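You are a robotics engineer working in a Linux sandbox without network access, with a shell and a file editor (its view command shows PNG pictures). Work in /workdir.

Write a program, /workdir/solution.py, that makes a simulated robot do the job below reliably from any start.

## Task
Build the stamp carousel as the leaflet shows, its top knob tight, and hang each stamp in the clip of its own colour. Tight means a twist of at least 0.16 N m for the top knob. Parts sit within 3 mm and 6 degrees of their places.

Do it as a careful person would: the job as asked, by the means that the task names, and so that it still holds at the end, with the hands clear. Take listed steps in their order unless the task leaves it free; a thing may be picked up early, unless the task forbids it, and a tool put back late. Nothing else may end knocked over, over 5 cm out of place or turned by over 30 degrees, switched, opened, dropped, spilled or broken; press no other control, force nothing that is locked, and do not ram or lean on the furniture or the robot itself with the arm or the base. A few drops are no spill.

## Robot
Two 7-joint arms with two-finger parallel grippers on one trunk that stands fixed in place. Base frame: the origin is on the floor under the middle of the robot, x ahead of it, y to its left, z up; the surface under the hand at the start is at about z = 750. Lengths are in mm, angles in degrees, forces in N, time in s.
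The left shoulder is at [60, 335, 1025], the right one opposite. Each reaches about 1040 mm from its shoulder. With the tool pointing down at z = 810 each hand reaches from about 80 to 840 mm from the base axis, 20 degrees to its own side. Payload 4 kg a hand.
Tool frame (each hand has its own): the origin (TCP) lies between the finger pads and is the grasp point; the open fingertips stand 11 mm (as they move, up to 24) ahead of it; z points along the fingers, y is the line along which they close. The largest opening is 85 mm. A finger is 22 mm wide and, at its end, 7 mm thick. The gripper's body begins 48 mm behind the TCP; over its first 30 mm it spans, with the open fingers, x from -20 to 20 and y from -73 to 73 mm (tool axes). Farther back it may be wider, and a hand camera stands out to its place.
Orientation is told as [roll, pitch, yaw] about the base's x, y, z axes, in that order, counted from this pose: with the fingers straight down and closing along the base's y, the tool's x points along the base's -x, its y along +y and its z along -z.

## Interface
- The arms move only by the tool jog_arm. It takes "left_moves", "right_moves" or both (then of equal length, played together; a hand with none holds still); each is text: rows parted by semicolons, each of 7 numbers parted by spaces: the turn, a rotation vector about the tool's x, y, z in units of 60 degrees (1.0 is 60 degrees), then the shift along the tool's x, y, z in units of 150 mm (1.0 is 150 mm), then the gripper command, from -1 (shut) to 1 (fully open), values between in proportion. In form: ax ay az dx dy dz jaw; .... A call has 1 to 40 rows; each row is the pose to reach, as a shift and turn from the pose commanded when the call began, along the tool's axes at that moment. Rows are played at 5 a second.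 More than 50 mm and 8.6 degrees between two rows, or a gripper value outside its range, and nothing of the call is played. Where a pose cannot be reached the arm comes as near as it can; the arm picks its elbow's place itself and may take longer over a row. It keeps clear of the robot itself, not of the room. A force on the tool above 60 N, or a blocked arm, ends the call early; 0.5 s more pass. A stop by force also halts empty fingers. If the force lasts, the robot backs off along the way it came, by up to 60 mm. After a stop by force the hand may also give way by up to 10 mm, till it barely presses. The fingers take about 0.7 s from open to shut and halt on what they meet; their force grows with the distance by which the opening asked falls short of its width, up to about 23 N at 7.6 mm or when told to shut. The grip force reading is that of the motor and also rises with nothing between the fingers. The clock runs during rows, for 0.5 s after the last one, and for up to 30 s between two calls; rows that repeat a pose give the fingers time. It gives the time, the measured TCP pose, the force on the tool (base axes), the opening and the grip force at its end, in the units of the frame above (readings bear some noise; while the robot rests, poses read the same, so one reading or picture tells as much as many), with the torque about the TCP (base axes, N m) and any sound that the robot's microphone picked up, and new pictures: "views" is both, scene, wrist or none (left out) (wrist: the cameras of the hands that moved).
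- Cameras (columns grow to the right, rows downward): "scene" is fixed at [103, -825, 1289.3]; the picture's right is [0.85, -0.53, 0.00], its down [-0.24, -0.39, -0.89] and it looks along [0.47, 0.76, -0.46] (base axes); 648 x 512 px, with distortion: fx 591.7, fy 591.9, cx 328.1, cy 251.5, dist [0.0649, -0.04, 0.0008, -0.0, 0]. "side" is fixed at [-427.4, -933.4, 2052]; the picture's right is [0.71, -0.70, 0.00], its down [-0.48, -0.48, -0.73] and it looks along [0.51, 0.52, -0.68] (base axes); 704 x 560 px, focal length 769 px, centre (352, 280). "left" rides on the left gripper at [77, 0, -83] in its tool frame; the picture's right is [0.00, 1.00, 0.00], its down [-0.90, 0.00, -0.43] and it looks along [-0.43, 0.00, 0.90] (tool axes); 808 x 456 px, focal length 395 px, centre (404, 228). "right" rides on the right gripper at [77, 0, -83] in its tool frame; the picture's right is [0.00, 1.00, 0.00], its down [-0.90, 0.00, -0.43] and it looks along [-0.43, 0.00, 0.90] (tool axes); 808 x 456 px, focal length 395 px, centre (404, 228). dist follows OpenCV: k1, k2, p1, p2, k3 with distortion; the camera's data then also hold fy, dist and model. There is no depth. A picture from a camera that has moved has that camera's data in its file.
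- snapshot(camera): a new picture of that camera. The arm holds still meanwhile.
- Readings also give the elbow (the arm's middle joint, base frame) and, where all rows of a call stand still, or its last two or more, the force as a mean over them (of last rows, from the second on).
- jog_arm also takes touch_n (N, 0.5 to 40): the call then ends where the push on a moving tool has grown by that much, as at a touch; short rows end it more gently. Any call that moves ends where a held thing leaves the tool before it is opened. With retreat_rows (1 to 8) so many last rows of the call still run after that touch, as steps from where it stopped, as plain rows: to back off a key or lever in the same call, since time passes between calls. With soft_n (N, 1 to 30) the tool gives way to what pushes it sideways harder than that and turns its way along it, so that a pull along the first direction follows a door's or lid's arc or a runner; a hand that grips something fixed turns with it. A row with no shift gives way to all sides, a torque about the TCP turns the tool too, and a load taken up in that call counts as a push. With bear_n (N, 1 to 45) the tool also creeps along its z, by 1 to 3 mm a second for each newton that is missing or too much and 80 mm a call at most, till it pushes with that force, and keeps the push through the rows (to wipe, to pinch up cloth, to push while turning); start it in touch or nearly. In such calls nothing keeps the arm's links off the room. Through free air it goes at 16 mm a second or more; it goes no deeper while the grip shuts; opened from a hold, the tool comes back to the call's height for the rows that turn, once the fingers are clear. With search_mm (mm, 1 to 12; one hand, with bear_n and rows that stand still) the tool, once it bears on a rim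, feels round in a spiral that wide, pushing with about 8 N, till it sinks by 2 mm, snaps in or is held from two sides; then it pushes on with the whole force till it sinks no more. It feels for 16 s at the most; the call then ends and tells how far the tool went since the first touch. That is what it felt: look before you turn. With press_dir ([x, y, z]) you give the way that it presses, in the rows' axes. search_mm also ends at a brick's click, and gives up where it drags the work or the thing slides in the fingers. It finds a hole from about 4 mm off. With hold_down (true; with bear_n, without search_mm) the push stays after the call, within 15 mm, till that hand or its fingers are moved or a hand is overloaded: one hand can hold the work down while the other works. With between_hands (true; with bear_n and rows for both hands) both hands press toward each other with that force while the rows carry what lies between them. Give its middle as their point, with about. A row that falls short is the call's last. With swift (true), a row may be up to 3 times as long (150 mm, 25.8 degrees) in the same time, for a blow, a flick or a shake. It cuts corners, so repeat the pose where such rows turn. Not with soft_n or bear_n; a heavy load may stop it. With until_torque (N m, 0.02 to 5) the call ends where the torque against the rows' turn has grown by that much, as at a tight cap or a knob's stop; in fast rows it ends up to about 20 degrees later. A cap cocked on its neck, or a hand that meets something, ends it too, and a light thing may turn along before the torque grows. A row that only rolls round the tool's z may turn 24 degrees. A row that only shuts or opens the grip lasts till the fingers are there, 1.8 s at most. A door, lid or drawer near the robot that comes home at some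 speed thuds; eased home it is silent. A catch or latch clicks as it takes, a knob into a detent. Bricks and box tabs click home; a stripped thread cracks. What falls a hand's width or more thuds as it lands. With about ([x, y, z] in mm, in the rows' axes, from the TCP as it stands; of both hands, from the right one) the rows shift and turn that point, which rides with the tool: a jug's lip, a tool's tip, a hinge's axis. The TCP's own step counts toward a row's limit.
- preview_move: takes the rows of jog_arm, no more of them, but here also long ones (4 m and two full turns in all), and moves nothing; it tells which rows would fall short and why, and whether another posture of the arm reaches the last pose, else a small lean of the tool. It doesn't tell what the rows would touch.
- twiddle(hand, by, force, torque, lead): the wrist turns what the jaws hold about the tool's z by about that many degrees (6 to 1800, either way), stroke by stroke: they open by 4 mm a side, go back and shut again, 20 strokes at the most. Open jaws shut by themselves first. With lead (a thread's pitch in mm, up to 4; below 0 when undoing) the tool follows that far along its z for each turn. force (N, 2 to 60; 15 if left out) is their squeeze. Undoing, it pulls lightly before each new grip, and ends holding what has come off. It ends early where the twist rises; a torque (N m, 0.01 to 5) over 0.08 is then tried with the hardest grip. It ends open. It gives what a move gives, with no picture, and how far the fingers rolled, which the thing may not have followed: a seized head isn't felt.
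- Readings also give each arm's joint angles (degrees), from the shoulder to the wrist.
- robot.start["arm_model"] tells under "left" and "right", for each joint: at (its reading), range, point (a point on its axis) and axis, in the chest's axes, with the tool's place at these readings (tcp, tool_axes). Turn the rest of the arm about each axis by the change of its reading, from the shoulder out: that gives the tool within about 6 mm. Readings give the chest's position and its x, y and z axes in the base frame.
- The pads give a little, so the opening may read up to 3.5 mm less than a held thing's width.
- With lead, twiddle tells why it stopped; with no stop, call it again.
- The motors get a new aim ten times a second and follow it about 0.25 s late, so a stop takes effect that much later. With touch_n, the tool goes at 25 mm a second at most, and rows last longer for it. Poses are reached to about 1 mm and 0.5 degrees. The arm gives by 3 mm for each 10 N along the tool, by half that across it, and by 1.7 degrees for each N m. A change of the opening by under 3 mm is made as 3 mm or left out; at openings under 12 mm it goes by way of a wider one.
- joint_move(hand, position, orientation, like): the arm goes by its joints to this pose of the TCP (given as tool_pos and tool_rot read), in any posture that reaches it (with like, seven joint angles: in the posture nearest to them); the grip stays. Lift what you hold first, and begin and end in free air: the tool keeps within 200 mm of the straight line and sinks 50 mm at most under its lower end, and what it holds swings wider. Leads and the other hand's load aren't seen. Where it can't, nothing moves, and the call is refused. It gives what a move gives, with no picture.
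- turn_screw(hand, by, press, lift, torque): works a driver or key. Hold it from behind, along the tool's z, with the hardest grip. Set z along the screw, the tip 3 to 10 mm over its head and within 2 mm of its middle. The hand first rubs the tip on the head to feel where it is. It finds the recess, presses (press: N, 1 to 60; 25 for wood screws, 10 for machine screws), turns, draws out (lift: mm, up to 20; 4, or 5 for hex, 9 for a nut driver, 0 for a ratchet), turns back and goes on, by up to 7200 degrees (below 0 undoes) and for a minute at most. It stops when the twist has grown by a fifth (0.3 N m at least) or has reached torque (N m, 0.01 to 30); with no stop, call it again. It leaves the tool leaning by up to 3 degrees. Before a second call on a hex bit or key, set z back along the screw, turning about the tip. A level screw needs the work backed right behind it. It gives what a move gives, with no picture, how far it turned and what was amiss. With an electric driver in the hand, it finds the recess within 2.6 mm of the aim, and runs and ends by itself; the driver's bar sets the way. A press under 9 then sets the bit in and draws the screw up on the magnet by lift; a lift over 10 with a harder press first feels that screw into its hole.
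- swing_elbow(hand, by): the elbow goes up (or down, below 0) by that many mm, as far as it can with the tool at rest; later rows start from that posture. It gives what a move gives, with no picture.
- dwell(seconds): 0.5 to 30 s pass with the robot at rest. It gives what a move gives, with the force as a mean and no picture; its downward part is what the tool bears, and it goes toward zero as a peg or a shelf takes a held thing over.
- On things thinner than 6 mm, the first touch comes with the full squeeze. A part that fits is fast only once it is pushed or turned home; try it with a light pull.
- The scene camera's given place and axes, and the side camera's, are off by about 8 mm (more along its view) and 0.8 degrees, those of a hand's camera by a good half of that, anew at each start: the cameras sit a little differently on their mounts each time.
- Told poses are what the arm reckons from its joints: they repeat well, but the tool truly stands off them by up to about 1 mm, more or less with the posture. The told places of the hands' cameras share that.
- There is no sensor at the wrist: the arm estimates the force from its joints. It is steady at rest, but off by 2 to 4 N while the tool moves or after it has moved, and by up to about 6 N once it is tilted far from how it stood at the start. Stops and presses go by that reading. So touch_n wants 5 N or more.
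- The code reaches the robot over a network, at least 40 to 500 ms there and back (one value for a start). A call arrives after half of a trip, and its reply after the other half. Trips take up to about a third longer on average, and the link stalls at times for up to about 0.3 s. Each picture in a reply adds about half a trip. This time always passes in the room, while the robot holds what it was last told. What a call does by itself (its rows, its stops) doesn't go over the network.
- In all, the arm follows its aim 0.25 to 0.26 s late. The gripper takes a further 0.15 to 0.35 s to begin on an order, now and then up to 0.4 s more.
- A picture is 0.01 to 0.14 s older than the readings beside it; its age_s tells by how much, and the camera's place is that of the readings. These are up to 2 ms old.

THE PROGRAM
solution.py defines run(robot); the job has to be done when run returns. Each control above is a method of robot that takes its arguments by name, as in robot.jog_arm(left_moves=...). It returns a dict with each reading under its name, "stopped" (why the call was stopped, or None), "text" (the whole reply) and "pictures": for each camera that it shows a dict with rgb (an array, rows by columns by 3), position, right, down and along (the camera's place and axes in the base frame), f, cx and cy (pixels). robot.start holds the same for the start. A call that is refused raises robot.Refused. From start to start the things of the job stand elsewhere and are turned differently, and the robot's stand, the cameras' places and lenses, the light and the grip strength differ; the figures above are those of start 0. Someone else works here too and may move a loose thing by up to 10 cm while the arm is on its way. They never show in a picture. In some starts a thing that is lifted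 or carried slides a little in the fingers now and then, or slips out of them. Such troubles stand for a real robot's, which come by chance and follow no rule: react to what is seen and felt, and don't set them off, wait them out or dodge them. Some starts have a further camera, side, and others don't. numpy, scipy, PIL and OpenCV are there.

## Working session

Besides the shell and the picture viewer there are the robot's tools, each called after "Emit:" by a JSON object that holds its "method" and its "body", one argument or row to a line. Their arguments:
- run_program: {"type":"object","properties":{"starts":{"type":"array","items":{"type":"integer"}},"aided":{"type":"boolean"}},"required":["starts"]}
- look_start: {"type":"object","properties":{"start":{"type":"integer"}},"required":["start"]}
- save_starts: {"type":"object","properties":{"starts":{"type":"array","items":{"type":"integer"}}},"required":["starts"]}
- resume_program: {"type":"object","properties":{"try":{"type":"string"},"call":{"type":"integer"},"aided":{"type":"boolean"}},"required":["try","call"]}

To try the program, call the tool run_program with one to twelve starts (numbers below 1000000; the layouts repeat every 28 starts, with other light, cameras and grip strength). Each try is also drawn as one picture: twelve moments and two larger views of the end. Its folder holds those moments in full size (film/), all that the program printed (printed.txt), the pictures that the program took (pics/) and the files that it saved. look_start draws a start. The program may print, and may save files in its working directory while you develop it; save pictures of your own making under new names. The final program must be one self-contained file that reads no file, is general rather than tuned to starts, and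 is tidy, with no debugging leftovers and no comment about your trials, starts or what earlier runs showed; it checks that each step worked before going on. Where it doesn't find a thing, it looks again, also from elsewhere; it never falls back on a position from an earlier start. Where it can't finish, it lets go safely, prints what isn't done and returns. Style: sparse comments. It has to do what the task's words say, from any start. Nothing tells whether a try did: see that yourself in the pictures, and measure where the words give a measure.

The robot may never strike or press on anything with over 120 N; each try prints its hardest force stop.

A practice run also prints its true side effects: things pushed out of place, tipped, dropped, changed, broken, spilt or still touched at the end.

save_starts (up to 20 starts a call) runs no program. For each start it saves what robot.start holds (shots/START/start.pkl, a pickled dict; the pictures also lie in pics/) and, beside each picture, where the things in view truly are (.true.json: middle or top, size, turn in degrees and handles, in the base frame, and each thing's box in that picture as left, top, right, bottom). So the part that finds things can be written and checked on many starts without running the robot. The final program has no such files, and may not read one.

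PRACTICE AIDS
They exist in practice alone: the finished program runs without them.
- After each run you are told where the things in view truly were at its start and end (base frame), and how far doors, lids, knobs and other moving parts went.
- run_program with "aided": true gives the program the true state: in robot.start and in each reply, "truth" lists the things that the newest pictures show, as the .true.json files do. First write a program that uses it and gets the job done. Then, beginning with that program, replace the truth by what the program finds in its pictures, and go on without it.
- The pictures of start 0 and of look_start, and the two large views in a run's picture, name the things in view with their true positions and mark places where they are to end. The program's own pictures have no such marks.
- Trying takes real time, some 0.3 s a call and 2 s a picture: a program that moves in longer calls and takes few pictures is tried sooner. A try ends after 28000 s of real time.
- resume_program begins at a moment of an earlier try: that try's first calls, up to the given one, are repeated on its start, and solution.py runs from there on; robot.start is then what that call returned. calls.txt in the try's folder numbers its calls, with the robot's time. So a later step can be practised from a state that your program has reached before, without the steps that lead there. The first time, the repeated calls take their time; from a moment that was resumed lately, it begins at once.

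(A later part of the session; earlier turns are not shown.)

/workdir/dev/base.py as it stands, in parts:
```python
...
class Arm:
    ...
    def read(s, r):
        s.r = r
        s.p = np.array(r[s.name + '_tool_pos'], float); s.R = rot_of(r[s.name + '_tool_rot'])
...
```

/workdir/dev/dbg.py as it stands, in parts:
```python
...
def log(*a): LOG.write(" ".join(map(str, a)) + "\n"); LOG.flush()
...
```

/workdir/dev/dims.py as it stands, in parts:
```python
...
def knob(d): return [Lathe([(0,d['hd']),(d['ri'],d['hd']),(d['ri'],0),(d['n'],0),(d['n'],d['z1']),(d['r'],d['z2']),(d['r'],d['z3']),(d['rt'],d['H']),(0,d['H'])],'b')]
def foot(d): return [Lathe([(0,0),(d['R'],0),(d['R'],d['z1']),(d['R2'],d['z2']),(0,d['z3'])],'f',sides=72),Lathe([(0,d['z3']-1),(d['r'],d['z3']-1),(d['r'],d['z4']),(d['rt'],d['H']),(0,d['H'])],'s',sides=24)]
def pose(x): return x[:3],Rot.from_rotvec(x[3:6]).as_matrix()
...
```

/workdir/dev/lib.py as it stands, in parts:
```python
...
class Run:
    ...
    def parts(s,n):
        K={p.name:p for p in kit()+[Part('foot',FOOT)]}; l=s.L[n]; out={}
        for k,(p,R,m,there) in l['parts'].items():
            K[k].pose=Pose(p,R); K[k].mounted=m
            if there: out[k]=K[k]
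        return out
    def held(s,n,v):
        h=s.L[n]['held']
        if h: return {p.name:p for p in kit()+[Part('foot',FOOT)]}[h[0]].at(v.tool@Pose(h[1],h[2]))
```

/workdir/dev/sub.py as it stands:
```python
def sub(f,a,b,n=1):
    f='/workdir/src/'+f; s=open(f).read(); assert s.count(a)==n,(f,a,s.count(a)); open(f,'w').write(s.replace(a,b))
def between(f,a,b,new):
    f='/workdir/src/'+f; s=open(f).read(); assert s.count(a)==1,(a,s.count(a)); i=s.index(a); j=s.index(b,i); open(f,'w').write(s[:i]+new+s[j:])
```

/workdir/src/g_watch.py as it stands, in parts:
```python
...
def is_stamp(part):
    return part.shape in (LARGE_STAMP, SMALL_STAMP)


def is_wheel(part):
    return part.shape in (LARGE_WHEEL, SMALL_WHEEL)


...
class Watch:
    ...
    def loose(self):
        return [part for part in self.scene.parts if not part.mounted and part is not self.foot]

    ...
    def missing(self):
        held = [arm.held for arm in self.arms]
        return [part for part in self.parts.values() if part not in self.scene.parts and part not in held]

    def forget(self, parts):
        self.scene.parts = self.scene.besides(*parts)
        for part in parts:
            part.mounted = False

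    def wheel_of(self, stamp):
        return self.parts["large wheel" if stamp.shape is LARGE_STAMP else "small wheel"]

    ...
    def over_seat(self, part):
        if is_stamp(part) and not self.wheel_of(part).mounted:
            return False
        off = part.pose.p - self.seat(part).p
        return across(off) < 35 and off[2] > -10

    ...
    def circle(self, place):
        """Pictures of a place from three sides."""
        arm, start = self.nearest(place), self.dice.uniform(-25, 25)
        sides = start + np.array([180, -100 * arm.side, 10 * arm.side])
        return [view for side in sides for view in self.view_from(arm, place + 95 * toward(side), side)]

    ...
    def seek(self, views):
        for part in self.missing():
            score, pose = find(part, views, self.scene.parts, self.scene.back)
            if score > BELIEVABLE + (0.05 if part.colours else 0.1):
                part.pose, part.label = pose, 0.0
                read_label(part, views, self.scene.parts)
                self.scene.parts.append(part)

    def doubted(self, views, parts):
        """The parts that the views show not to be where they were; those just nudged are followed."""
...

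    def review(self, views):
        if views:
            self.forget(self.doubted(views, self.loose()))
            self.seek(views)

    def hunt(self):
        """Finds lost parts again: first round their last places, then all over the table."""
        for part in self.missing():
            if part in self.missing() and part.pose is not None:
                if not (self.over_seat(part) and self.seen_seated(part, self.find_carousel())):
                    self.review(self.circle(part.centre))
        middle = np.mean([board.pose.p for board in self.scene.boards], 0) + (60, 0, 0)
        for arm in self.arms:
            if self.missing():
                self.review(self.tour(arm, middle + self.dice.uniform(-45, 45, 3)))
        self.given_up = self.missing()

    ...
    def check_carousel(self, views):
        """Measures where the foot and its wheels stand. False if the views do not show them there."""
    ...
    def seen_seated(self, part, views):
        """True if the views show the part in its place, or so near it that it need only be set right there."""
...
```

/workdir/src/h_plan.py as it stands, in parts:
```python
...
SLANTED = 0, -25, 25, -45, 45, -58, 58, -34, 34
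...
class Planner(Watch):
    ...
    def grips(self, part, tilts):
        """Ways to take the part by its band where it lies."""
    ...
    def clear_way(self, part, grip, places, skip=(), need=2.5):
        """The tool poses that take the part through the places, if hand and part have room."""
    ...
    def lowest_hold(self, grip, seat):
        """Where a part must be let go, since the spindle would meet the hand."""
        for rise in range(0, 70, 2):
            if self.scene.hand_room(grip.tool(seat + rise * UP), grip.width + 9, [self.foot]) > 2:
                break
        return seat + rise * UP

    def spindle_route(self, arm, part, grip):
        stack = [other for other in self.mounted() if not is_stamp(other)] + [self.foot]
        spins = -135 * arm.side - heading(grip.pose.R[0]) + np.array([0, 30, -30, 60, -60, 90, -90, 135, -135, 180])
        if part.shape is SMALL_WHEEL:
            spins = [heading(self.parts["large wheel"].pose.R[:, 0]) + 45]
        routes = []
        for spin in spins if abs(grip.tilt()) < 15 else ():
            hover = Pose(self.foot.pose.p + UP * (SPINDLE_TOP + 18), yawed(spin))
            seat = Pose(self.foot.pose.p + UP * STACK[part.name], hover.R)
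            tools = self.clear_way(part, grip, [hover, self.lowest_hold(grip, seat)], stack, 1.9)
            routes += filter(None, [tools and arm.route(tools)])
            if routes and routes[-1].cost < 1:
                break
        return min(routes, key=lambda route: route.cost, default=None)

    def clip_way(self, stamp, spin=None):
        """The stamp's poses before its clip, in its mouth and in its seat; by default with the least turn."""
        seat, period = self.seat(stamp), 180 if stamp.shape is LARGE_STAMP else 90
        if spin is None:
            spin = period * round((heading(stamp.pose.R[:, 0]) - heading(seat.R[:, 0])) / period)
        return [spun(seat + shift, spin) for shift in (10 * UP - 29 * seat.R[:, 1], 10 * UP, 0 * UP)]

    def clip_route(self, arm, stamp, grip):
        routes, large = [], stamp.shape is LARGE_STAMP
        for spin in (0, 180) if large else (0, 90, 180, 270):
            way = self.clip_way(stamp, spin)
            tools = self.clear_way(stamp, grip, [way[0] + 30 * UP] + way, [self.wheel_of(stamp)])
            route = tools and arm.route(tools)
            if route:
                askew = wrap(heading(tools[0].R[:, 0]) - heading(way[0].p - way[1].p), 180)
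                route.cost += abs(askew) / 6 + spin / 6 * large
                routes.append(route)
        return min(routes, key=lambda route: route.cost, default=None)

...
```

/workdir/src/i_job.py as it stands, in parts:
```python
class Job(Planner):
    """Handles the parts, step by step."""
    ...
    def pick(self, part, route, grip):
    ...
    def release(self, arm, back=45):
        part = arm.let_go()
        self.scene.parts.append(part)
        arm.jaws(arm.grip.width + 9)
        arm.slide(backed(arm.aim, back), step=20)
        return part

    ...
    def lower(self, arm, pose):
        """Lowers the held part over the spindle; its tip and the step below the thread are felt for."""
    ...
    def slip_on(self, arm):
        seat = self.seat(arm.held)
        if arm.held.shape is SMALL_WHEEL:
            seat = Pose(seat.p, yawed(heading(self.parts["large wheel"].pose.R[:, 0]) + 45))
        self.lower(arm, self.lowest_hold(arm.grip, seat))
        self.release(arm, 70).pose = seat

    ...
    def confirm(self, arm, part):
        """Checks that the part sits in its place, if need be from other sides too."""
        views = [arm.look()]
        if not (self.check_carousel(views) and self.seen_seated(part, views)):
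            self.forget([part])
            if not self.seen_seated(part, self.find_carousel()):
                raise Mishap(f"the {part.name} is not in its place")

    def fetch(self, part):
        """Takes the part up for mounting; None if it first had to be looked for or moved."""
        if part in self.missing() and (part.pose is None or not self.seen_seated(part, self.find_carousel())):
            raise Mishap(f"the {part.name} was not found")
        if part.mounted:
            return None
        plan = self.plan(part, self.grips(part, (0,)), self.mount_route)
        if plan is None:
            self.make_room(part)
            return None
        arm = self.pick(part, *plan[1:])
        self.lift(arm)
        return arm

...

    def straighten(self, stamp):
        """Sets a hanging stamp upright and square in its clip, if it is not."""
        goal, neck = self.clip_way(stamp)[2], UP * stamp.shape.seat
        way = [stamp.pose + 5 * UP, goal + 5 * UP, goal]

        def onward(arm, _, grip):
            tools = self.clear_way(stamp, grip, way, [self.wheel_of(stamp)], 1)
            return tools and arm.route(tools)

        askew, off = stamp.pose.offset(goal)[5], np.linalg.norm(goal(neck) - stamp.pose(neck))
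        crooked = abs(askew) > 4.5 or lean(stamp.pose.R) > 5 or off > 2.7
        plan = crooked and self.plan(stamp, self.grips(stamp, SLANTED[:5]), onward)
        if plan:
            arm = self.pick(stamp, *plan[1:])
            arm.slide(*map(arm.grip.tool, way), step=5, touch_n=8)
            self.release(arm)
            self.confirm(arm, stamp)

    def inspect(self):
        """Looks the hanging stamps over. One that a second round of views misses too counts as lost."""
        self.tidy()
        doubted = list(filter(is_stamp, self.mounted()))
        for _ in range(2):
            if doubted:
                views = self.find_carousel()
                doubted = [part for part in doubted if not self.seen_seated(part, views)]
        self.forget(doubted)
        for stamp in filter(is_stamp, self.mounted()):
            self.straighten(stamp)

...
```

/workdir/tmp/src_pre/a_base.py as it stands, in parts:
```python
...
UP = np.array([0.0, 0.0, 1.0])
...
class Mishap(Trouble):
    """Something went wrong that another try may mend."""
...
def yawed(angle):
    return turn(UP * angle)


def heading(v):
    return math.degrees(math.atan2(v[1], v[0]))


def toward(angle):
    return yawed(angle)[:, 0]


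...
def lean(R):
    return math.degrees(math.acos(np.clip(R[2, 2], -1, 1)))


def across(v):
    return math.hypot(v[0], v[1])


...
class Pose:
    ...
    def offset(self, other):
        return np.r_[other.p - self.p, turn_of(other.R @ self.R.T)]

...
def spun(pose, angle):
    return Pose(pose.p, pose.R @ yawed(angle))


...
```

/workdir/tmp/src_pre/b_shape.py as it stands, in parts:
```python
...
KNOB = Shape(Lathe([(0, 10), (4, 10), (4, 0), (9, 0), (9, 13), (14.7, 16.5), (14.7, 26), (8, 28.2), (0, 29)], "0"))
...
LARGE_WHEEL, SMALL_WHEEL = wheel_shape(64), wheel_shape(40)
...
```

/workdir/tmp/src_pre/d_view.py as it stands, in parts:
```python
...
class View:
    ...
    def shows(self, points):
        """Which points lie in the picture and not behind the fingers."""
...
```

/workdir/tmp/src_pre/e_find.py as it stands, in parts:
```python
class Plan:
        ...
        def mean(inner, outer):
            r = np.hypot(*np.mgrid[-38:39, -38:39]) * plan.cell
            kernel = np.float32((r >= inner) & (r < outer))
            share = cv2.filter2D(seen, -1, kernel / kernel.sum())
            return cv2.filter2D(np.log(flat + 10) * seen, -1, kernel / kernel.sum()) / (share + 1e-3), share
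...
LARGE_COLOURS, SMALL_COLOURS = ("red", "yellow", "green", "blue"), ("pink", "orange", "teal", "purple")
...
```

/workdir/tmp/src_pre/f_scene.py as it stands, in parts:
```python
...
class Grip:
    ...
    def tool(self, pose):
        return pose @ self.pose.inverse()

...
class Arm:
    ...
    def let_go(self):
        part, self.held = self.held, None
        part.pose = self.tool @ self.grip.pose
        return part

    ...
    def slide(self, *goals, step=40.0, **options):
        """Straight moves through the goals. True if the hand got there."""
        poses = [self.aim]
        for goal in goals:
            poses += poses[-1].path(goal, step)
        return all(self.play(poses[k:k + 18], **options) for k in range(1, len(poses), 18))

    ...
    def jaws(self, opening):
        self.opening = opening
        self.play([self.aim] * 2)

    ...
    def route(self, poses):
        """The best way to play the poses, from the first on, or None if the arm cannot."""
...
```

```bash
cd /workdir && awk '/== pick small wheel/{f=1} /== pick knob/{f=0} f' runs/022_start88/log.txt | cut -c1-150
cat > tmp/p.py <<'EOF'
exec(open('/workdir/dev/sub.py').read())
J='i_job.py'; W='g_watch.py'; H='h_plan.py'
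between(W,'''    def review(self, views):''','''        middle = np.mean([board''','''    def review(self, views):
        if not views:
            return
        self.check_carousel(views)
        for part in filter(self.over_seat, self.missing()):
            self.seen_seated(part, views)
        self.forget(self.doubted(views, self.loose()))
        self.seek(views)

    def hunt(self):
        """Finds lost parts again: first round their last places, then all over the table."""
        for part in self.missing():
            if part in self.missing() and part.pose is not None:
                self.review(self.circle(part.centre))
''')
sub(W,'''        if is_stamp(part) and not self.wheel_of(part).mounted:
            return False''','''        if part.pose is None or is_stamp(part) and not self.wheel_of(part).mounted:
            return False''')
sub(H,'''    def clip_route(self, arm, stamp, grip):''','''    def as_shown(self, part):
        """The part's seat, with the turn that the leaflet shows."""
        if part.shape is SMALL_WHEEL:
            return Pose(self.seat(part).p, yawed(heading(self.parts["large wheel"].pose.R[:, 0]) + 45))
        return self.clip_way(part)[2] if is_stamp(part) else self.seat(part)

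    def clip_route(self, arm, stamp, grip):''')
sub(H,'''            spins = [heading(self.parts["large wheel"].pose.R[:, 0]) + 45]''','''            spins = [heading(self.as_shown(part).R[:, 0])]''')
sub(J,'''        seat = self.seat(arm.held)
        if arm.held.shape is SMALL_WHEEL:
            seat = Pose(seat.p, yawed(heading(self.parts["large wheel"].pose.R[:, 0]) + 45))
''','''        seat = self.as_shown(arm.held)
''')
between(J,'''    def straighten(self, stamp):''','''    def inspect(self):''','''    def straighten(self, part):
        """Sets a hanging stamp or the small wheel right, if it is askew. True if it was."""
        goal, hangs = self.as_shown(part), is_stamp(part)
        way = [pose + UP * (5 if hangs else 1) for pose in (part.pose, goal)] + [goal]
        skip = [self.wheel_of(part)] if hangs else self.scene.parts

        def onward(arm, _, grip):
            tools = self.clear_way(part, grip, way, skip, 1)
            return tools and arm.route(tools)

        crooked = abs(part.pose.offset(goal)[5]) > (4.5 if hangs else 3)
        if hangs:
            crooked |= lean(part.pose.R) > 5 or np.linalg.norm((goal.R - part.pose.R)[:, 2] * part.shape.seat + goal.p - part.pose.p) > 2.7
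        plan = crooked and self.plan(part, self.grips(part, SLANTED[:5 if hangs else 1]), onward)
        if plan:
            arm = self.pick(part, *plan[1:])
            arm.slide(*map(arm.grip.tool, way), step=5, touch_n=8)
            self.release(arm, 45 if hangs else 70)
            self.confirm(arm, part)
        return bool(plan)

''')
sub(J,'''            crooked |= lean(part.pose.R) > 5 or np.linalg.norm((goal.R - part.pose.R)[:, 2] * part.shape.seat + goal.p - part.pose.p) > 2.7
''','''            neck = UP * part.shape.seat
            crooked |= lean(part.pose.R) > 5 or np.linalg.norm(goal(neck) - part.pose(neck)) > 2.7
''')
sub(J,'''        if part.mounted:
            return None
''','''        if part.mounted:
            return None
        if part.shape is KNOB and self.straighten(self.parts["small wheel"]):
            self.straighten(self.parts["small wheel"])
''')
EOF
python tmp/p.py; sed -n '/def straighten/,/def inspect/p' src/i_job.py
```

```text
== pick small wheel right lean 0 tilt 0 cam 147  [ 461.4 -373.7  766.5]
#243 542 r join [ 461.3 -373.7  864.7] miss [-0.  -0.4 -0.2] 0.3 F[-2  1  1] w27.6 
#245 545 r jog_ [ 461.3 -373.7  833.9] miss [ 0.1  0.  -0.1] 0.3 F[0 1 0] w40.4 
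#246 546 r jog_ [ 461.3 -373.7  833.9] miss [ 0.2  0.  -0. ] 0.3 F[0 1 0] w40.4 
#248 548 r jog_ [ 461.2 -373.7  813.8] miss [-0.5  0.2 -0.1] 0.3 F[-1  3  0] w40.4 
#249 550 r jog_ to10 [ 461.2 -373.7  788.8] miss [-0.3 -0.  -0.1] 0.3 F[1 0 0] w40.4 
#250 551 r jog_ [ 461.2 -373.7  788.8] miss [-0.3 -0.1  0.1] 0.3 F[1 1 1] w26.8 
    moved [-0.1 -0.  -0.1  0.  -0.   0. ]
#251 553 r jog_ [ 461.2 -373.7  800.8] miss [0.4 0.1 0.6] 0.3 F[-2  2  0] w26.8 
#252 554 r jog_ [ 461.2 -373.7  858.8] miss [-0.2 -0.   0.1] 0.3 F[-2  2 -2] w26.8 
    hold small wheel True 0.72 [-0. -0.  0.] [ 0.1  0.2 -0. ] label 0.00
== approach cpu 38 wall 688
#254 556 r jog_ [ 461.2 -373.7  873. ] miss [ 0.4 -0.4  0.4] 0.3 F[-1  1  1] w26.8 
#255 569 r join [443.8 -29.1 985.9] miss [-0.4  0.1 -0.4] 0.3 F[-1  2  0] w26.8 
    hold small wheel True 0.78 [ 0.  0. -0.] [ 0.1 -0.1  0.1] label 0.00
    foot True 0.69 [444.  -29.4 751.4] [ 0.2 -0.3  0.2] | l 0.56 yaw -152.4 lean 1.2
#257 572 r jog_ [443.8 -29.1 967.7] miss [-0.3 -0.3 -0. ] 0.2 F[0 2 0] w26.8 
    hold small wheel True 0.78 [ 0.  0. -0.] [0.  0.1 0.1] label 0.00
    foot True 0.69 [444.4 -29.7 751.2] [ 0.4 -0.3 -0.2] | l 0.55 yaw -152.3 lean 1.7
== slip_on cpu 39 wall 709
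#259 574 r jog_ [444.5 -29.7 952.6] miss [ 0.1 -0.2  0.6] 0.4 F[-2  3  2] w26.8 
#260 576 r jog_ to6 [444.5 -29.7 921.1] miss [ 0.5 -0.3 16.3] 0.4 F[1 1 1] w26.8 stopped in row 1 (right hand): the force on the tool changed
#261 581 r jog_ be8 [445.  -30.  937.4] miss [ -1.2  -0.4 -17.8] 0.5 F[-1  1  0] w25.9 stopped in row 2 (right hand): it sank and bears again, or i
#262 582 r jog_ to6 [443.8 -30.4 920.6] miss [ 0.1  0.  -0.2] 0.2 F[-1  1  0] w25.9 
#263 584 r jog_ [443.8 -30.4 920.6] miss [ 0.1  0.  -0.2] 0.1 F[-2  1  0] w37.2 
#264 586 r jog_ [444.1 -30.4 990.6] miss [-0.2 -0.  -0.1] 0.2 F[-2  1 -1] w37.2 
    foot True 0.60 [444.1 -29.8 751.2] [-0.3 -0.1 -0. ] | l 0.57 yaw -152.5 lean 1.3
    seated small wheel True 0.79 [443.4 -30.2 889.5] lean 0.2 yaw -114.2
    def straighten(self, part):
        """Sets a hanging stamp or the small wheel right, if it is askew. True if it was."""
        goal, hangs = self.as_shown(part), is_stamp(part)
        way = [pose + UP * (5 if hangs else 1) for pose in (part.pose, goal)] + [goal]
        skip = [self.wheel_of(part)] if hangs else self.scene.parts

        def onward(arm, _, grip):
            tools = self.clear_way(part, grip, way, skip, 1)
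            return tools and arm.route(tools)

        crooked = abs(part.pose.offset(goal)[5]) > (4.5 if hangs else 3)
        if hangs:
            neck = UP * part.shape.seat
            crooked |= lean(part.pose.R) > 5 or np.linalg.norm(goal(neck) - part.pose(neck)) > 2.7
        plan = crooked and self.plan(part, self.grips(part, SLANTED[:5 if hangs else 1]), onward)
        if plan:
            arm = self.pick(part, *plan[1:])
            arm.slide(*map(arm.grip.tool, way), step=5, touch_n=8)
            self.release(arm, 45 if hangs else 70)
            self.confirm(arm, part)
        return bool(plan)

    def inspect(self):
```

```bash
cd /workdir && python - <<'EOF'
exec(open('/workdir/dev/sub.py').read())
sub('i_job.py','plan = crooked and self.plan(part,','plan = crooked and part.mounted and self.plan(part,')
EOF
cat > dev/inj.py <<'EOF'


INJ = dict(rng=None, drops=None, done=set())
def _setup(job):
    if INJ["rng"] is None:
        r = INJ["rng"] = np.random.default_rng(int(abs(job.arms[0].first.tool.p).sum() * 10) + SEED)
        INJ["drops"] = [r.choice(LARGE_COLOURS) + " stamp", "second sleeve", "knob", r.choice(SMALL_COLOURS) + " stamp"] + list(r.choice(["first sleeve", "large wheel", "small wheel", "red stamp", "teal stamp"], 1))
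        log("INJ plan", INJ["drops"])
    return INJ["rng"]
def _approach(self, arm, route, _f=Job.approach):
    _f(self, arm, route); r = _setup(self)
    if arm.held.name in INJ["drops"] and DROPS:
        INJ["drops"].remove(arm.held.name)
        if is_stamp(arm.held):
            w = self.clip_way(arm.held); t = r.uniform(0, 1)
            arm.slide(arm.grip.tool(w[0])); arm.slide(arm.grip.tool(w[0] + t * (w[1].p - w[0].p)), step=10)
        else:
            t = r.uniform(0, 60) if not is_wheel(arm.held) else r.uniform(0, 25); arm.slide(arm.aim + t * toward(r.uniform(0, 360)))
        part = arm.let_go(); log("INJ drop", part.name, "%.2f" % t, part.centre); arm.jaws(arm.grip.width + 9)
        raise Mishap("test drop of the " + part.name)
Job.approach = _approach
def _slip_on(self, arm, _f=Job.slip_on):
    if arm.held.shape is SMALL_WHEEL and MISFITS and "w" not in INJ["done"]:
        INJ["done"].add("w"); seat = spun(self.as_shown(arm.held), 11); log("INJ wheel askew")
        self.lower(arm, self.lowest_hold(arm.grip, seat)); self.release(arm, 70).pose = seat
    else: _f(self, arm)
Job.slip_on = _slip_on
def _release(self, arm, back=45, _f=Job.release):
    p = arm.held
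    if is_stamp(p) and MISFITS and p.shape not in INJ["done"] and across((arm.tool @ arm.grip.pose).p - self.foot.pose.p) < 70:
        INJ["done"].add(p.shape); log("INJ stamp askew", p.name); arm.slide(arm.grip.tool(spun(arm.aim @ arm.grip.pose, 12)))
    return _f(self, arm, back)
Job.release = _release
def _tighten(self, arm, knob, _f=Job.tighten):
    if MISFITS and "k" not in INJ["done"]:
        INJ["done"].add("k"); log("INJ knob loose"); arm.jaws(45); knob.pose = self.seat(knob); arm.slide(arm.aim + 60 * UP, step=20)
    else: _f(self, arm, knob)
Job.tighten = _tighten
EOF
printf 'SEED, DROPS, MISFITS = 1, 1, 1\n' > tmp/opt.py
export OMP_NUM_THREADS=1 OPENBLAS_NUM_THREADS=1; python dev/dry.py 19 | cut -c1-100; dev/build.sh dev/dbg.py dev/inj.py tmp/opt.py
```

```text
19 13s calls 259 [490.  48.] [490.  48.] [] | red s/l L88 t45 c0, firss/l t0 c0, largw/l t0 c0, red 
```

Emit:
{"method": "run_program", "body": {
  "starts": [6,8,9,12],
  "aided": true
}}

```text
start 6: the program ran to its end; ended at 1528 s after 664 calls; force stops 0; side effects: none; picture: runs/023_start6/film.png
truly, at the start (base frame, mm): carousel foot middle [450.0, 9.0, 834.0], turned -179.0 degrees; spindle sleeve middle [303.0, 229.0, 758.0], turned 102.0 degrees; large clip wheel middle [594.0, 199.0, 766.0], turned -128.0 degrees; red handled stamp middle [394.0, 179.0, 788.0], turned -122.0 degrees; yellow handled stamp middle [462.0, 320.0, 788.0], turned 139.0 degrees; green handled stamp middle [309.0, 156.0, 780.0], turned -20.0 degrees; blue handled stamp middle [372.0, 373.0, 762.0], turned 169.0 degrees; spindle sleeve middle [484.0, -149.0, 776.0], turned -9.0 degrees; small clip wheel middle [503.0, -323.0, 766.0], turned 162.0 degrees; pink handled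 stamp middle [428.0, -203.0, 783.0], turned 171.0 degrees; orange handled stamp middle [358.0, -138.0, 762.0], turned 115.0 degrees; teal handled stamp middle [387.0, -282.0, 783.0], turned -47.0 degrees; purple handled stamp middle [335.0, -352.0, 783.0], turned -145.0 degrees; top knob middle [609.0, -170.0, 764.0], turned -92.0 degrees; large stamp board middle [474.0, 239.0, 754.0], turned -77.0 degrees; small stamp board middle [450.0, -282.0, 754.0], turned -91.0 degrees
truly, at the end (base frame, mm): carousel foot middle [451.0, 9.0, 834.0], turned -179.0 degrees; spindle sleeve middle [451.0, 9.0, 863.0], turned 67.0 degrees; large clip wheel middle [450.0, 9.0, 828.0], turned -180.0 degrees; red handled stamp middle [387.0, 9.0, 814.0], turned -90.0 degrees; yellow handled stamp middle [451.0, -55.0, 814.0], turned 2.0 degrees; green handled stamp middle [514.0, 9.0, 814.0], turned 80.0 degrees; blue handled stamp middle [451.0, 74.0, 814.0], turned -174.0 degrees; spindle sleeve middle [450.0, 9.0, 794.0], turned 113.0 degrees; small clip wheel middle [634.0, 60.0, 758.0], turned -50.0 degrees; pink handled stamp middle [428.0, -203.0, 783.0], turned 171.0 degrees; orange handled stamp middle [358.0, -138.0, 762.0], turned 115.0 degrees; teal handled stamp middle [387.0, -282.0, 783.0], turned -47.0 degrees; purple handled stamp middle [335.0, -352.0, 783.0], turned -145.0 degrees; top knob middle [609.0, -170.0, 764.0], turned -92.0 degrees; small stamp board middle [450.0, -282.0, 754.0], turned -91.0 degrees; large stamp board middle [474.0, 239.0, 754.0], turned -77.0 degrees
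test drop of the yellow stamp
test drop of the second sleeve
the second sleeve is no longer where it was
the second sleeve is no longer where it was
test drop of the small wheel
the small wheel was not found
the small wheel was not found
the small wheel could not be taken
the small wheel was not found
the small wheel was not found
the small wheel was not found
the small wheel was not found
the small wheel could not be mounted
Not done: the small wheel is not in its place; the pink stamp is not in its place; the orange stamp is not in its place; the teal stamp is not in its place; the purple stamp is not in its place; the knob is not in its place; the knob is not tight

start 8: the program ran to its end; ended at 1295 s after 531 calls; force stops 0; side effects: none; picture: runs/023_start8/film.png
truly, at the start (base frame, mm): carousel foot middle [584.0, 42.0, 834.0], turned 100.0 degrees; spindle sleeve middle [586.0, 194.0, 758.0], turned 174.0 degrees; large clip wheel middle [629.0, 397.0, 766.0], turned -79.0 degrees; red handled stamp middle [504.0, 411.0, 788.0], turned -98.0 degrees; yellow handled stamp middle [372.0, 430.0, 780.0], turned 1.0 degrees; green handled stamp middle [453.0, 331.0, 788.0], turned 52.0 degrees; blue handled stamp middle [427.0, 255.0, 788.0], turned 36.0 degrees; spindle sleeve middle [481.0, -181.0, 784.0], turned 155.0 degrees; small clip wheel middle [647.0, -261.0, 766.0], turned 41.0 degrees; pink handled stamp middle [581.0, -91.0, 775.0], turned 172.0 degrees; orange handled stamp middle [530.0, -250.0, 783.0], turned 174.0 degrees; teal handled stamp middle [342.0, -156.0, 762.0], turned 13.0 degrees; purple handled stamp middle [388.0, -313.0, 783.0], turned 59.0 degrees; top knob middle [542.0, -308.0, 772.0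], turned -91.0 degrees; small stamp board middle [518.0, -218.0, 754.0], turned -90.0 degrees; large stamp board middle [558.0, 339.0, 754.0], turned -96.0 degrees
truly, at the end (base frame, mm): carousel foot middle [475.0, 0.0, 834.0], turned 96.0 degrees; spindle sleeve middle [451.0, -175.0, 766.0], turned -15.0 degrees; large clip wheel middle [475.0, 0.0, 828.0], turned -154.0 degrees; red handled stamp middle [417.0, -28.0, 814.0], turned -65.0 degrees; yellow handled stamp middle [502.0, -57.0, 814.0], turned 26.0 degrees; green handled stamp middle [533.0, 28.0, 814.0], turned 117.0 degrees; blue handled stamp middle [447.0, 58.0, 815.0], turned -155.0 degrees; spindle sleeve middle [475.0, 0.0, 794.0], turned 28.0 degrees; small clip wheel middle [647.0, -261.0, 766.0], turned 41.0 degrees; pink handled stamp middle [581.0, -91.0, 775.0], turned 172.0 degrees; orange handled stamp middle [530.0, -250.0, 783.0], turned 174.0 degrees; teal handled stamp middle [342.0, -156.0, 762.0], turned 13.0 degrees; purple handled stamp middle [388.0, -313.0, 783.0], turned 59.0 degrees; top knob middle [542.0, -308.0, 772.0], turned -91.0 degrees; small stamp board middle [518.0, -218.0, 754.0], turned -90.0 degrees; large stamp board middle [558.0, 339.0, 754.0], turned -96.0 degrees
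test drop of the first sleeve
the first sleeve slipped out of the fingers
the first sleeve slipped out of the fingers
the way for the blue stamp has changed
test drop of the blue stamp
test drop of the second sleeve
there is no way to take the second sleeve
there is no way to take the second sleeve
there is no way to take the second sleeve
there is no way to take the second sleeve
there is no way to take the second sleeve
there is no way to take the second sleeve
there is no way to take the second sleeve
the second sleeve could not be mounted
Not done: the small wheel is not in its place; the pink stamp is not in its place; the orange stamp is not in its place; the teal stamp is not in its place; the purple stamp is not in its place; the knob is not in its place; the second sleeve is not in its place; the knob is not tight

start 9: the program ran to its end; ended at 932 s after 277 calls; force stops 0; side effects: none; picture: runs/023_start9/film.png
truly, at the start (base frame, mm): carousel foot middle [575.0, -88.0, 834.0], turned -67.0 degrees; spindle sleeve middle [629.0, 48.0, 784.0], turned 42.0 degrees; large clip wheel middle [617.0, 232.0, 766.0], turned 5.0 degrees; red handled stamp middle [339.0, 234.0, 762.0], turned -91.0 degrees; yellow handled stamp middle [383.0, 117.0, 788.0], turned 16.0 degrees; green handled stamp middle [548.0, 55.0, 788.0], turned 71.0 degrees; blue handled stamp middle [474.0, 94.0, 788.0], turned -98.0 degrees; spindle sleeve middle [450.0, -287.0, 784.0], turned 10.0 degrees; small clip wheel middle [519.0, -380.0, 766.0], turned 101.0 degrees; pink handled stamp middle [531.0, -250.0, 783.0], turned -173.0 degrees; orange handled stamp middle [656.0, -368.0, 783.0], turned 177.0 degrees; teal handled stamp middle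 [373.0, -460.0, 762.0], turned 64.0 degrees; purple handled stamp middle [454.0, -242.0, 783.0], turned -12.0 degrees; top knob middle [353.0, -254.0, 764.0], turned 82.0 degrees; small stamp board middle [534.0, -334.0, 754.0], turned -95.0 degrees; large stamp board middle [518.0, 134.0, 754.0], turned -96.0 degrees
truly, at the end (base frame, mm): carousel foot middle [431.0, -45.0, 834.0], turned -67.0 degrees; spindle sleeve middle [629.0, 48.0, 784.0], turned 42.0 degrees; large clip wheel middle [446.0, -97.0, 769.0], turned -131.0 degrees; red handled stamp middle [339.0, 234.0, 762.0], turned -91.0 degrees; yellow handled stamp middle [383.0, 117.0, 788.0], turned 16.0 degrees; green handled stamp middle [548.0, 55.0, 788.0], turned 71.0 degrees; blue handled stamp middle [474.0, 94.0, 788.0], turned -98.0 degrees; spindle sleeve middle [431.0, -45.0, 794.0], turned 64.0 degrees; small clip wheel middle [519.0, -380.0, 766.0], turned 101.0 degrees; pink handled stamp middle [531.0, -250.0, 783.0], turned -173.0 degrees; orange handled stamp middle [656.0, -368.0, 783.0], turned 177.0 degrees; teal handled stamp middle [373.0, -460.0, 762.0], turned 64.0 degrees; purple handled stamp middle [454.0, -242.0, 783.0], turned -12.0 degrees; top knob middle [353.0, -254.0, 764.0], turned 82.0 degrees; small stamp board middle [534.0, -334.0, 754.0], turned -95.0 degrees; large stamp board middle [518.0, 134.0, 754.0], turned -96.0 degrees
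test drop of the large wheel
the large wheel was not found
the large wheel was not found
the large wheel was not found
the large wheel was not found
the large wheel was not found
the large wheel was not found
the large wheel was not found
the large wheel could not be mounted
Not done: the large wheel is not in its place; the small wheel is not in its place; the red stamp is not in its place; the yellow stamp is not in its place; the green stamp is not in its place; the blue stamp is not in its place; the pink stamp is not in its place; the orange stamp is not in its place; the teal stamp is not in its place; the purple stamp is not in its place; the knob is not in its place; the second sleeve is not in its place; the knob is not tight

start 12: the program ran to its end; ended at 799 s after 418 calls; force stops 0; side effects: none; picture: runs/023_start12/film.png
truly, at the start (base frame, mm): carousel foot middle [566.0, -40.0, 834.0], turned 6.0 degrees; spindle sleeve middle [603.0, 143.0, 776.0], turned -28.0 degrees; large clip wheel middle [689.0, 383.0, 766.0], turned -117.0 degrees; red handled stamp middle [409.0, 174.0, 763.0], turned 136.0 degrees; yellow handled stamp middle [521.0, 389.0, 785.0], turned -54.0 degrees; green handled stamp middle [559.0, 198.0, 788.0], turned -71.0 degrees; blue handled stamp middle [512.0, 139.0, 784.0], turned -120.0 degrees; spindle sleeve middle [695.0, -217.0, 776.0], turned 111.0 degrees; small clip wheel middle [654.0, -308.0, 766.0], turned -82.0 degrees; pink handled stamp middle [506.0, -228.0, 783.0], turned -78.0 degrees; orange handled stamp middle [564.0, -280.0, 783.0], turned 13.0 degrees; teal handled stamp middle [452.0, -347.0, 783.0], turned 13.0 degrees; purple handled stamp middle [709.0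, -159.0, 775.0], turned 159.0 degrees; top knob middle [470.0, -299.0, 772.0], turned 31.0 degrees; small stamp board middle [522.0, -261.0, 754.0], turned -92.0 degrees; large stamp board middle [572.0, 275.0, 754.0], turned -84.0 degrees
truly, at the end (base frame, mm): carousel foot middle [522.0, -33.0, 834.0], turned 8.0 degrees; spindle sleeve middle [522.0, -33.0, 794.0], turned 3.0 degrees; large clip wheel middle [522.0, -33.0, 828.0], turned -116.0 degrees; red handled stamp middle [492.0, -91.0, 814.0], turned -43.0 degrees; yellow handled stamp middle [579.0, -61.0, 814.0], turned 68.0 degrees; green handled stamp middle [551.0, 25.0, 814.0], turned 151.0 degrees; blue handled stamp middle [465.0, -5.0, 815.0], turned -117.0 degrees; spindle sleeve middle [444.0, -255.0, 766.0], turned -95.0 degrees; small clip wheel middle [654.0, -308.0, 766.0], turned -82.0 degrees; pink handled stamp middle [506.0, -228.0, 783.0], turned -78.0 degrees; orange handled stamp middle [564.0, -280.0, 783.0], turned 13.0 degrees; teal handled stamp middle [452.0, -347.0, 783.0], turned 13.0 degrees; purple handled stamp middle [709.0, -159.0, 775.0], turned 159.0 degrees; top knob middle [470.0, -299.0, 772.0], turned 31.0 degrees; small stamp board middle [522.0, -261.0, 754.0], turned -92.0 degrees; napkin middle [641.0, -538.0, 770.0], its own corners [[613.0, -618.0, 750.0], [514.0, -512.0, 750.0], [678.0, -407.0, 750.0], [781.0, -494.0, 750.0]], 36% lying open
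the carousel was not seen in its place
the first sleeve slipped out of the fingers
the first sleeve slipped out of the fingers
test drop of the red stamp
test drop of the second sleeve
the second sleeve slipped out of the fingers
the second sleeve could not be lifted
the left hand could not rise
the left hand could not rise
the left hand could not rise
the left hand could not rise
the left hand could not rise
the second sleeve could not be mounted
Not done: the small wheel is not in its place; the pink stamp is not in its place; the orange stamp is not in its place; the teal stamp is not in its place; the purple stamp is not in its place; the knob is not in its place; the second sleeve is not in its place; the knob is not tight
```

```bash
cd /workdir && awk '/INJ drop second/{f=1} f' runs/023_start12/log.txt | cut -c1-170 | awk '/^#/{c++; if(!show) next} /== pick/{show=1} {print}' | head -70
```

```text
INJ drop second sleeve 1.79 [523.4 -32.9 961.7]
== hunt cpu 62 wall 918
    foot True 0.79 [521.4 -33.1 750.6] [ 0.1 -0.3  0.1] | l 0.75 yaw -116.3 lean 0.0
    seated second sleeve False 0.09 [523.4 -32.9 935.7] lean 0.1 yaw 52.0
    found second sleeve [ 531.6 -124.7  758.1] lean 90 yaw -113 0.81 label 0.00
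== make_room cpu 64 wall 938
== pick second sleeve right lean 90 tilt 58 cam -111  [ 531.6 -124.7  758.1]
#367 719 r join [ 515.6 -166.8  910. ] miss [ 0.1 -0.4  0.3] 0.1 F[-1  0 -1] w85.1 
#369 721 r jog_ [ 515.6 -166.8  815.9] miss [-0.2 -0.3  0.1] 0.3 F[-1 -1  1] w30.4 
#370 722 r jog_ [ 515.6 -166.8  815.9] miss [-0.  -0.3  0.3] 0.3 F[-1 -1  1] w30.4 
#372 723 r jog_ [ 519.5 -156.5  798.8] miss [-0.5  0.1 -0.2] 0.2 F[ 0 -1 -1] w30.4 
#373 725 r jog_ to10 [ 524.2 -144.1  777.6] miss [-0.2 -0.2 -0.3] 0.2 F[ 0 -2  0] w30.4 
#374 726 r jog_ [ 524.2 -144.1  777.6] miss [-0.1  0.  -0.1] 0.2 F[ 0 -2  0] w16.3 
    moved [ 0.2  0.4 -0.1  0.   0.1 -0.2]
#375 727 r jog_ [ 524.2 -144.1  789.6] miss [-0.2 -0.1 -0. ] 0.2 F[-1  0 -3] w16.3 
#376 728 r jog_ [ 524.2 -144.1  847.6] miss [-0.5 -0.1 -0. ] 0.3 F[ 0 -1 -1] w16.3 
    hold second sleeve True 0.82 [-0.1 -0.  -0.2] [-3.7 -0.2  2.3] label 0.00
== put_down cpu 65 wall 958
#378 730 r jog_ [ 524.2 -144.1  913.3] miss [ 0.  -0.5  0. ] 0.2 F[ 0 -1 -1] w16.3 
REFUSED joint_move it found no way there; nothing moved
#379 731 r jog_ [ 524.2 -144.1  983.3] miss [-0.3 -0.4  0.6] 0.2 F[-1  0 -1] w16.3 
REFUSED joint_move it found no way there; nothing moved
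#380 732 r jog_ [ 524.2 -144.1  913.3] miss [-0.1 -0.2  0.2] 0.2 F[-1 -1 -1] w16.3 
REFUSED joint_move it found no way there; nothing moved
#381 733 r jog_ [ 524.2 -144.1  983.3] miss [-0.2  0.3  0.3] 0.2 F[ 0 -1 -2] w16.3 
REFUSED joint_move it found no way there; nothing moved
#383 740 r jog_ [ 429.7 -249.7 1049.1] miss [0.1 0.  0. ] 0.0 F[ 0 -1  0] w26.9 
#383 740 r jog_ [ 429.4 -251.4 1050. ] miss [ 0.4  1.7 -0.9] 1.0 F[ 0 -1  0] w26.9 stopped (right hand): the held thing left the tool; the comm
!! put_down: the second sleeve slipped out of the fingers
== hunt cpu 66 wall 978
#384 749 r join [ 403.9 -251.3  982. ] miss [ 0.1  0.3 -0. ] 0.2 F[ 1 -1  0] w26.9 
#385 750 r jog_ [ 403.9 -251.3  982. ] miss [ 0.1  0.4 -0. ] 0.2 F[ 1 -1  0] w84.8 
#387 755 r join [ 417.1 -232.3  982. ] miss [-0.5  0.2 -0.3] 0.4 F[-1 -2 -1] w84.8 
#389 761 r join [ 439.8 -251.1  982. ] miss [ 0.2  0.2 -0.2] 0.3 F[ 1 -2  0] w84.8 
    foot True 0.69 [521.9 -32.6 750. ] [ 0.5  0.5 -0.7] | l 0.76 yaw -116.3 lean 0.1
    found second sleeve [ 444.2 -253.   766.9] lean 90 yaw 10 0.70 label 0.00
== make_room cpu 68 wall 1000
== pick second sleeve left lean 90 tilt 58 cam 176  [ 444.2 -253.   766.9]
#391 765 r join [ 309.4 -335.2 1060. ] miss [-0.3 -0.2 -0.3] 0.2 F[2 0 0] w84.8 
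#392 770 l join [ 399.3 -249.5  867. ] miss [ 0.2 -0.1 -0.7] 0.2 F[1 2 1] w33.6 
#394 772 l jog_ [ 399.3 -249.5  824.7] miss [-0.   0.2  0.1] 0.2 F[0 2 0] w29.6 
#395 773 l jog_ [ 399.3 -249.5  824.7] miss [-0.   0.1  0.2] 0.2 F[0 2 0] w29.6 
#397 774 l jog_ [ 409.8 -252.9  807.4] miss [-0.3  0.  -0.1] 0.2 F[-1  2  0] w29.6 
#398 776 l jog_ to10 [ 423.  -254.1  786.2] miss [ 0.3  0.1 -0.1] 0.2 F[0 1 0] w29.6 
#399 777 l jog_ [ 423.  -254.1  786.2] miss [ 0.1  0.1 -0.1] 0.2 F[0 1 0] w16.8 
    moved [-0.2 -3.3 -0.5 -0.1  0.2 -0.5]
#400 781 l jog_ [ 423.  -254.1  798.2] miss [-0.3  0.1  0.2] 0.3 F[ 0  1 -1] w16.8 
#401 784 l jog_ [ 423.  -254.1  856.2] miss [-0.2  0.3 -6.4] 0.0 F[0 0 0] w16.8 
!! make_room: the second sleeve could not be lifted
== put_down cpu 68 wall 1036
#402 785 l jog_ [ 422.7 -253.8  983.7] miss [   0.1    0.  -133.5] 0.1 F[0 0 0] w16.8 
!! put_down: the left hand could not rise
== put_down cpu 69 wall 1038
#403 786 l jog_ [ 422.8 -253.8  983.7] miss [   0.     0.  -133.5] 0.1 F[0 0 0] w16.8 
!! put_down: the left hand could not rise
== put_down cpu 69 wall 1040
#404 787 l jog_ [ 422.8 -253.8  983.7] miss [   0.     0.  -133.5] 0.0 F[0 0 0] w16.8 
!! put_down: the left hand could not rise
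== put_down cpu 70 wall 1043
#405 789 l jog_ [ 422.8 -253.8  983.7] miss [   0.     0.  -133.5] 0.0 F[0 0 0] w16.8 
!! put_down: the left hand could not rise
== put_down cpu 70 wall 1045
#406 790 l jog_ [ 422.8 -253.8  983.7] miss [   0.     0.  -133.5] 0.0 F[0 0 0] w16.8 
!! put_down: the left hand could not rise
== finish cpu 70 wall 1047
== put_down cpu 70 wall 1047
#407 791 l jog_ [ 422.8 -253.8  983.7] miss [   0.     0.  -133.5] 0.0 F[0 0 0] w16.8 
!! put_down: the left hand could not rise
#408 795 l jog_ to6 [ 422.8 -253.8  770. ] miss [ 0.4  0.2 16.2] 0.1 F[ 2 -1  1] w16.8 stopped in row 3 (left hand): the force on the tool changed 
#409 796 l jog_ [ 423.2 -253.6  786.2] miss [0. 0. 0.] 0.0 F[ 2 -1  1] w27.2 
```

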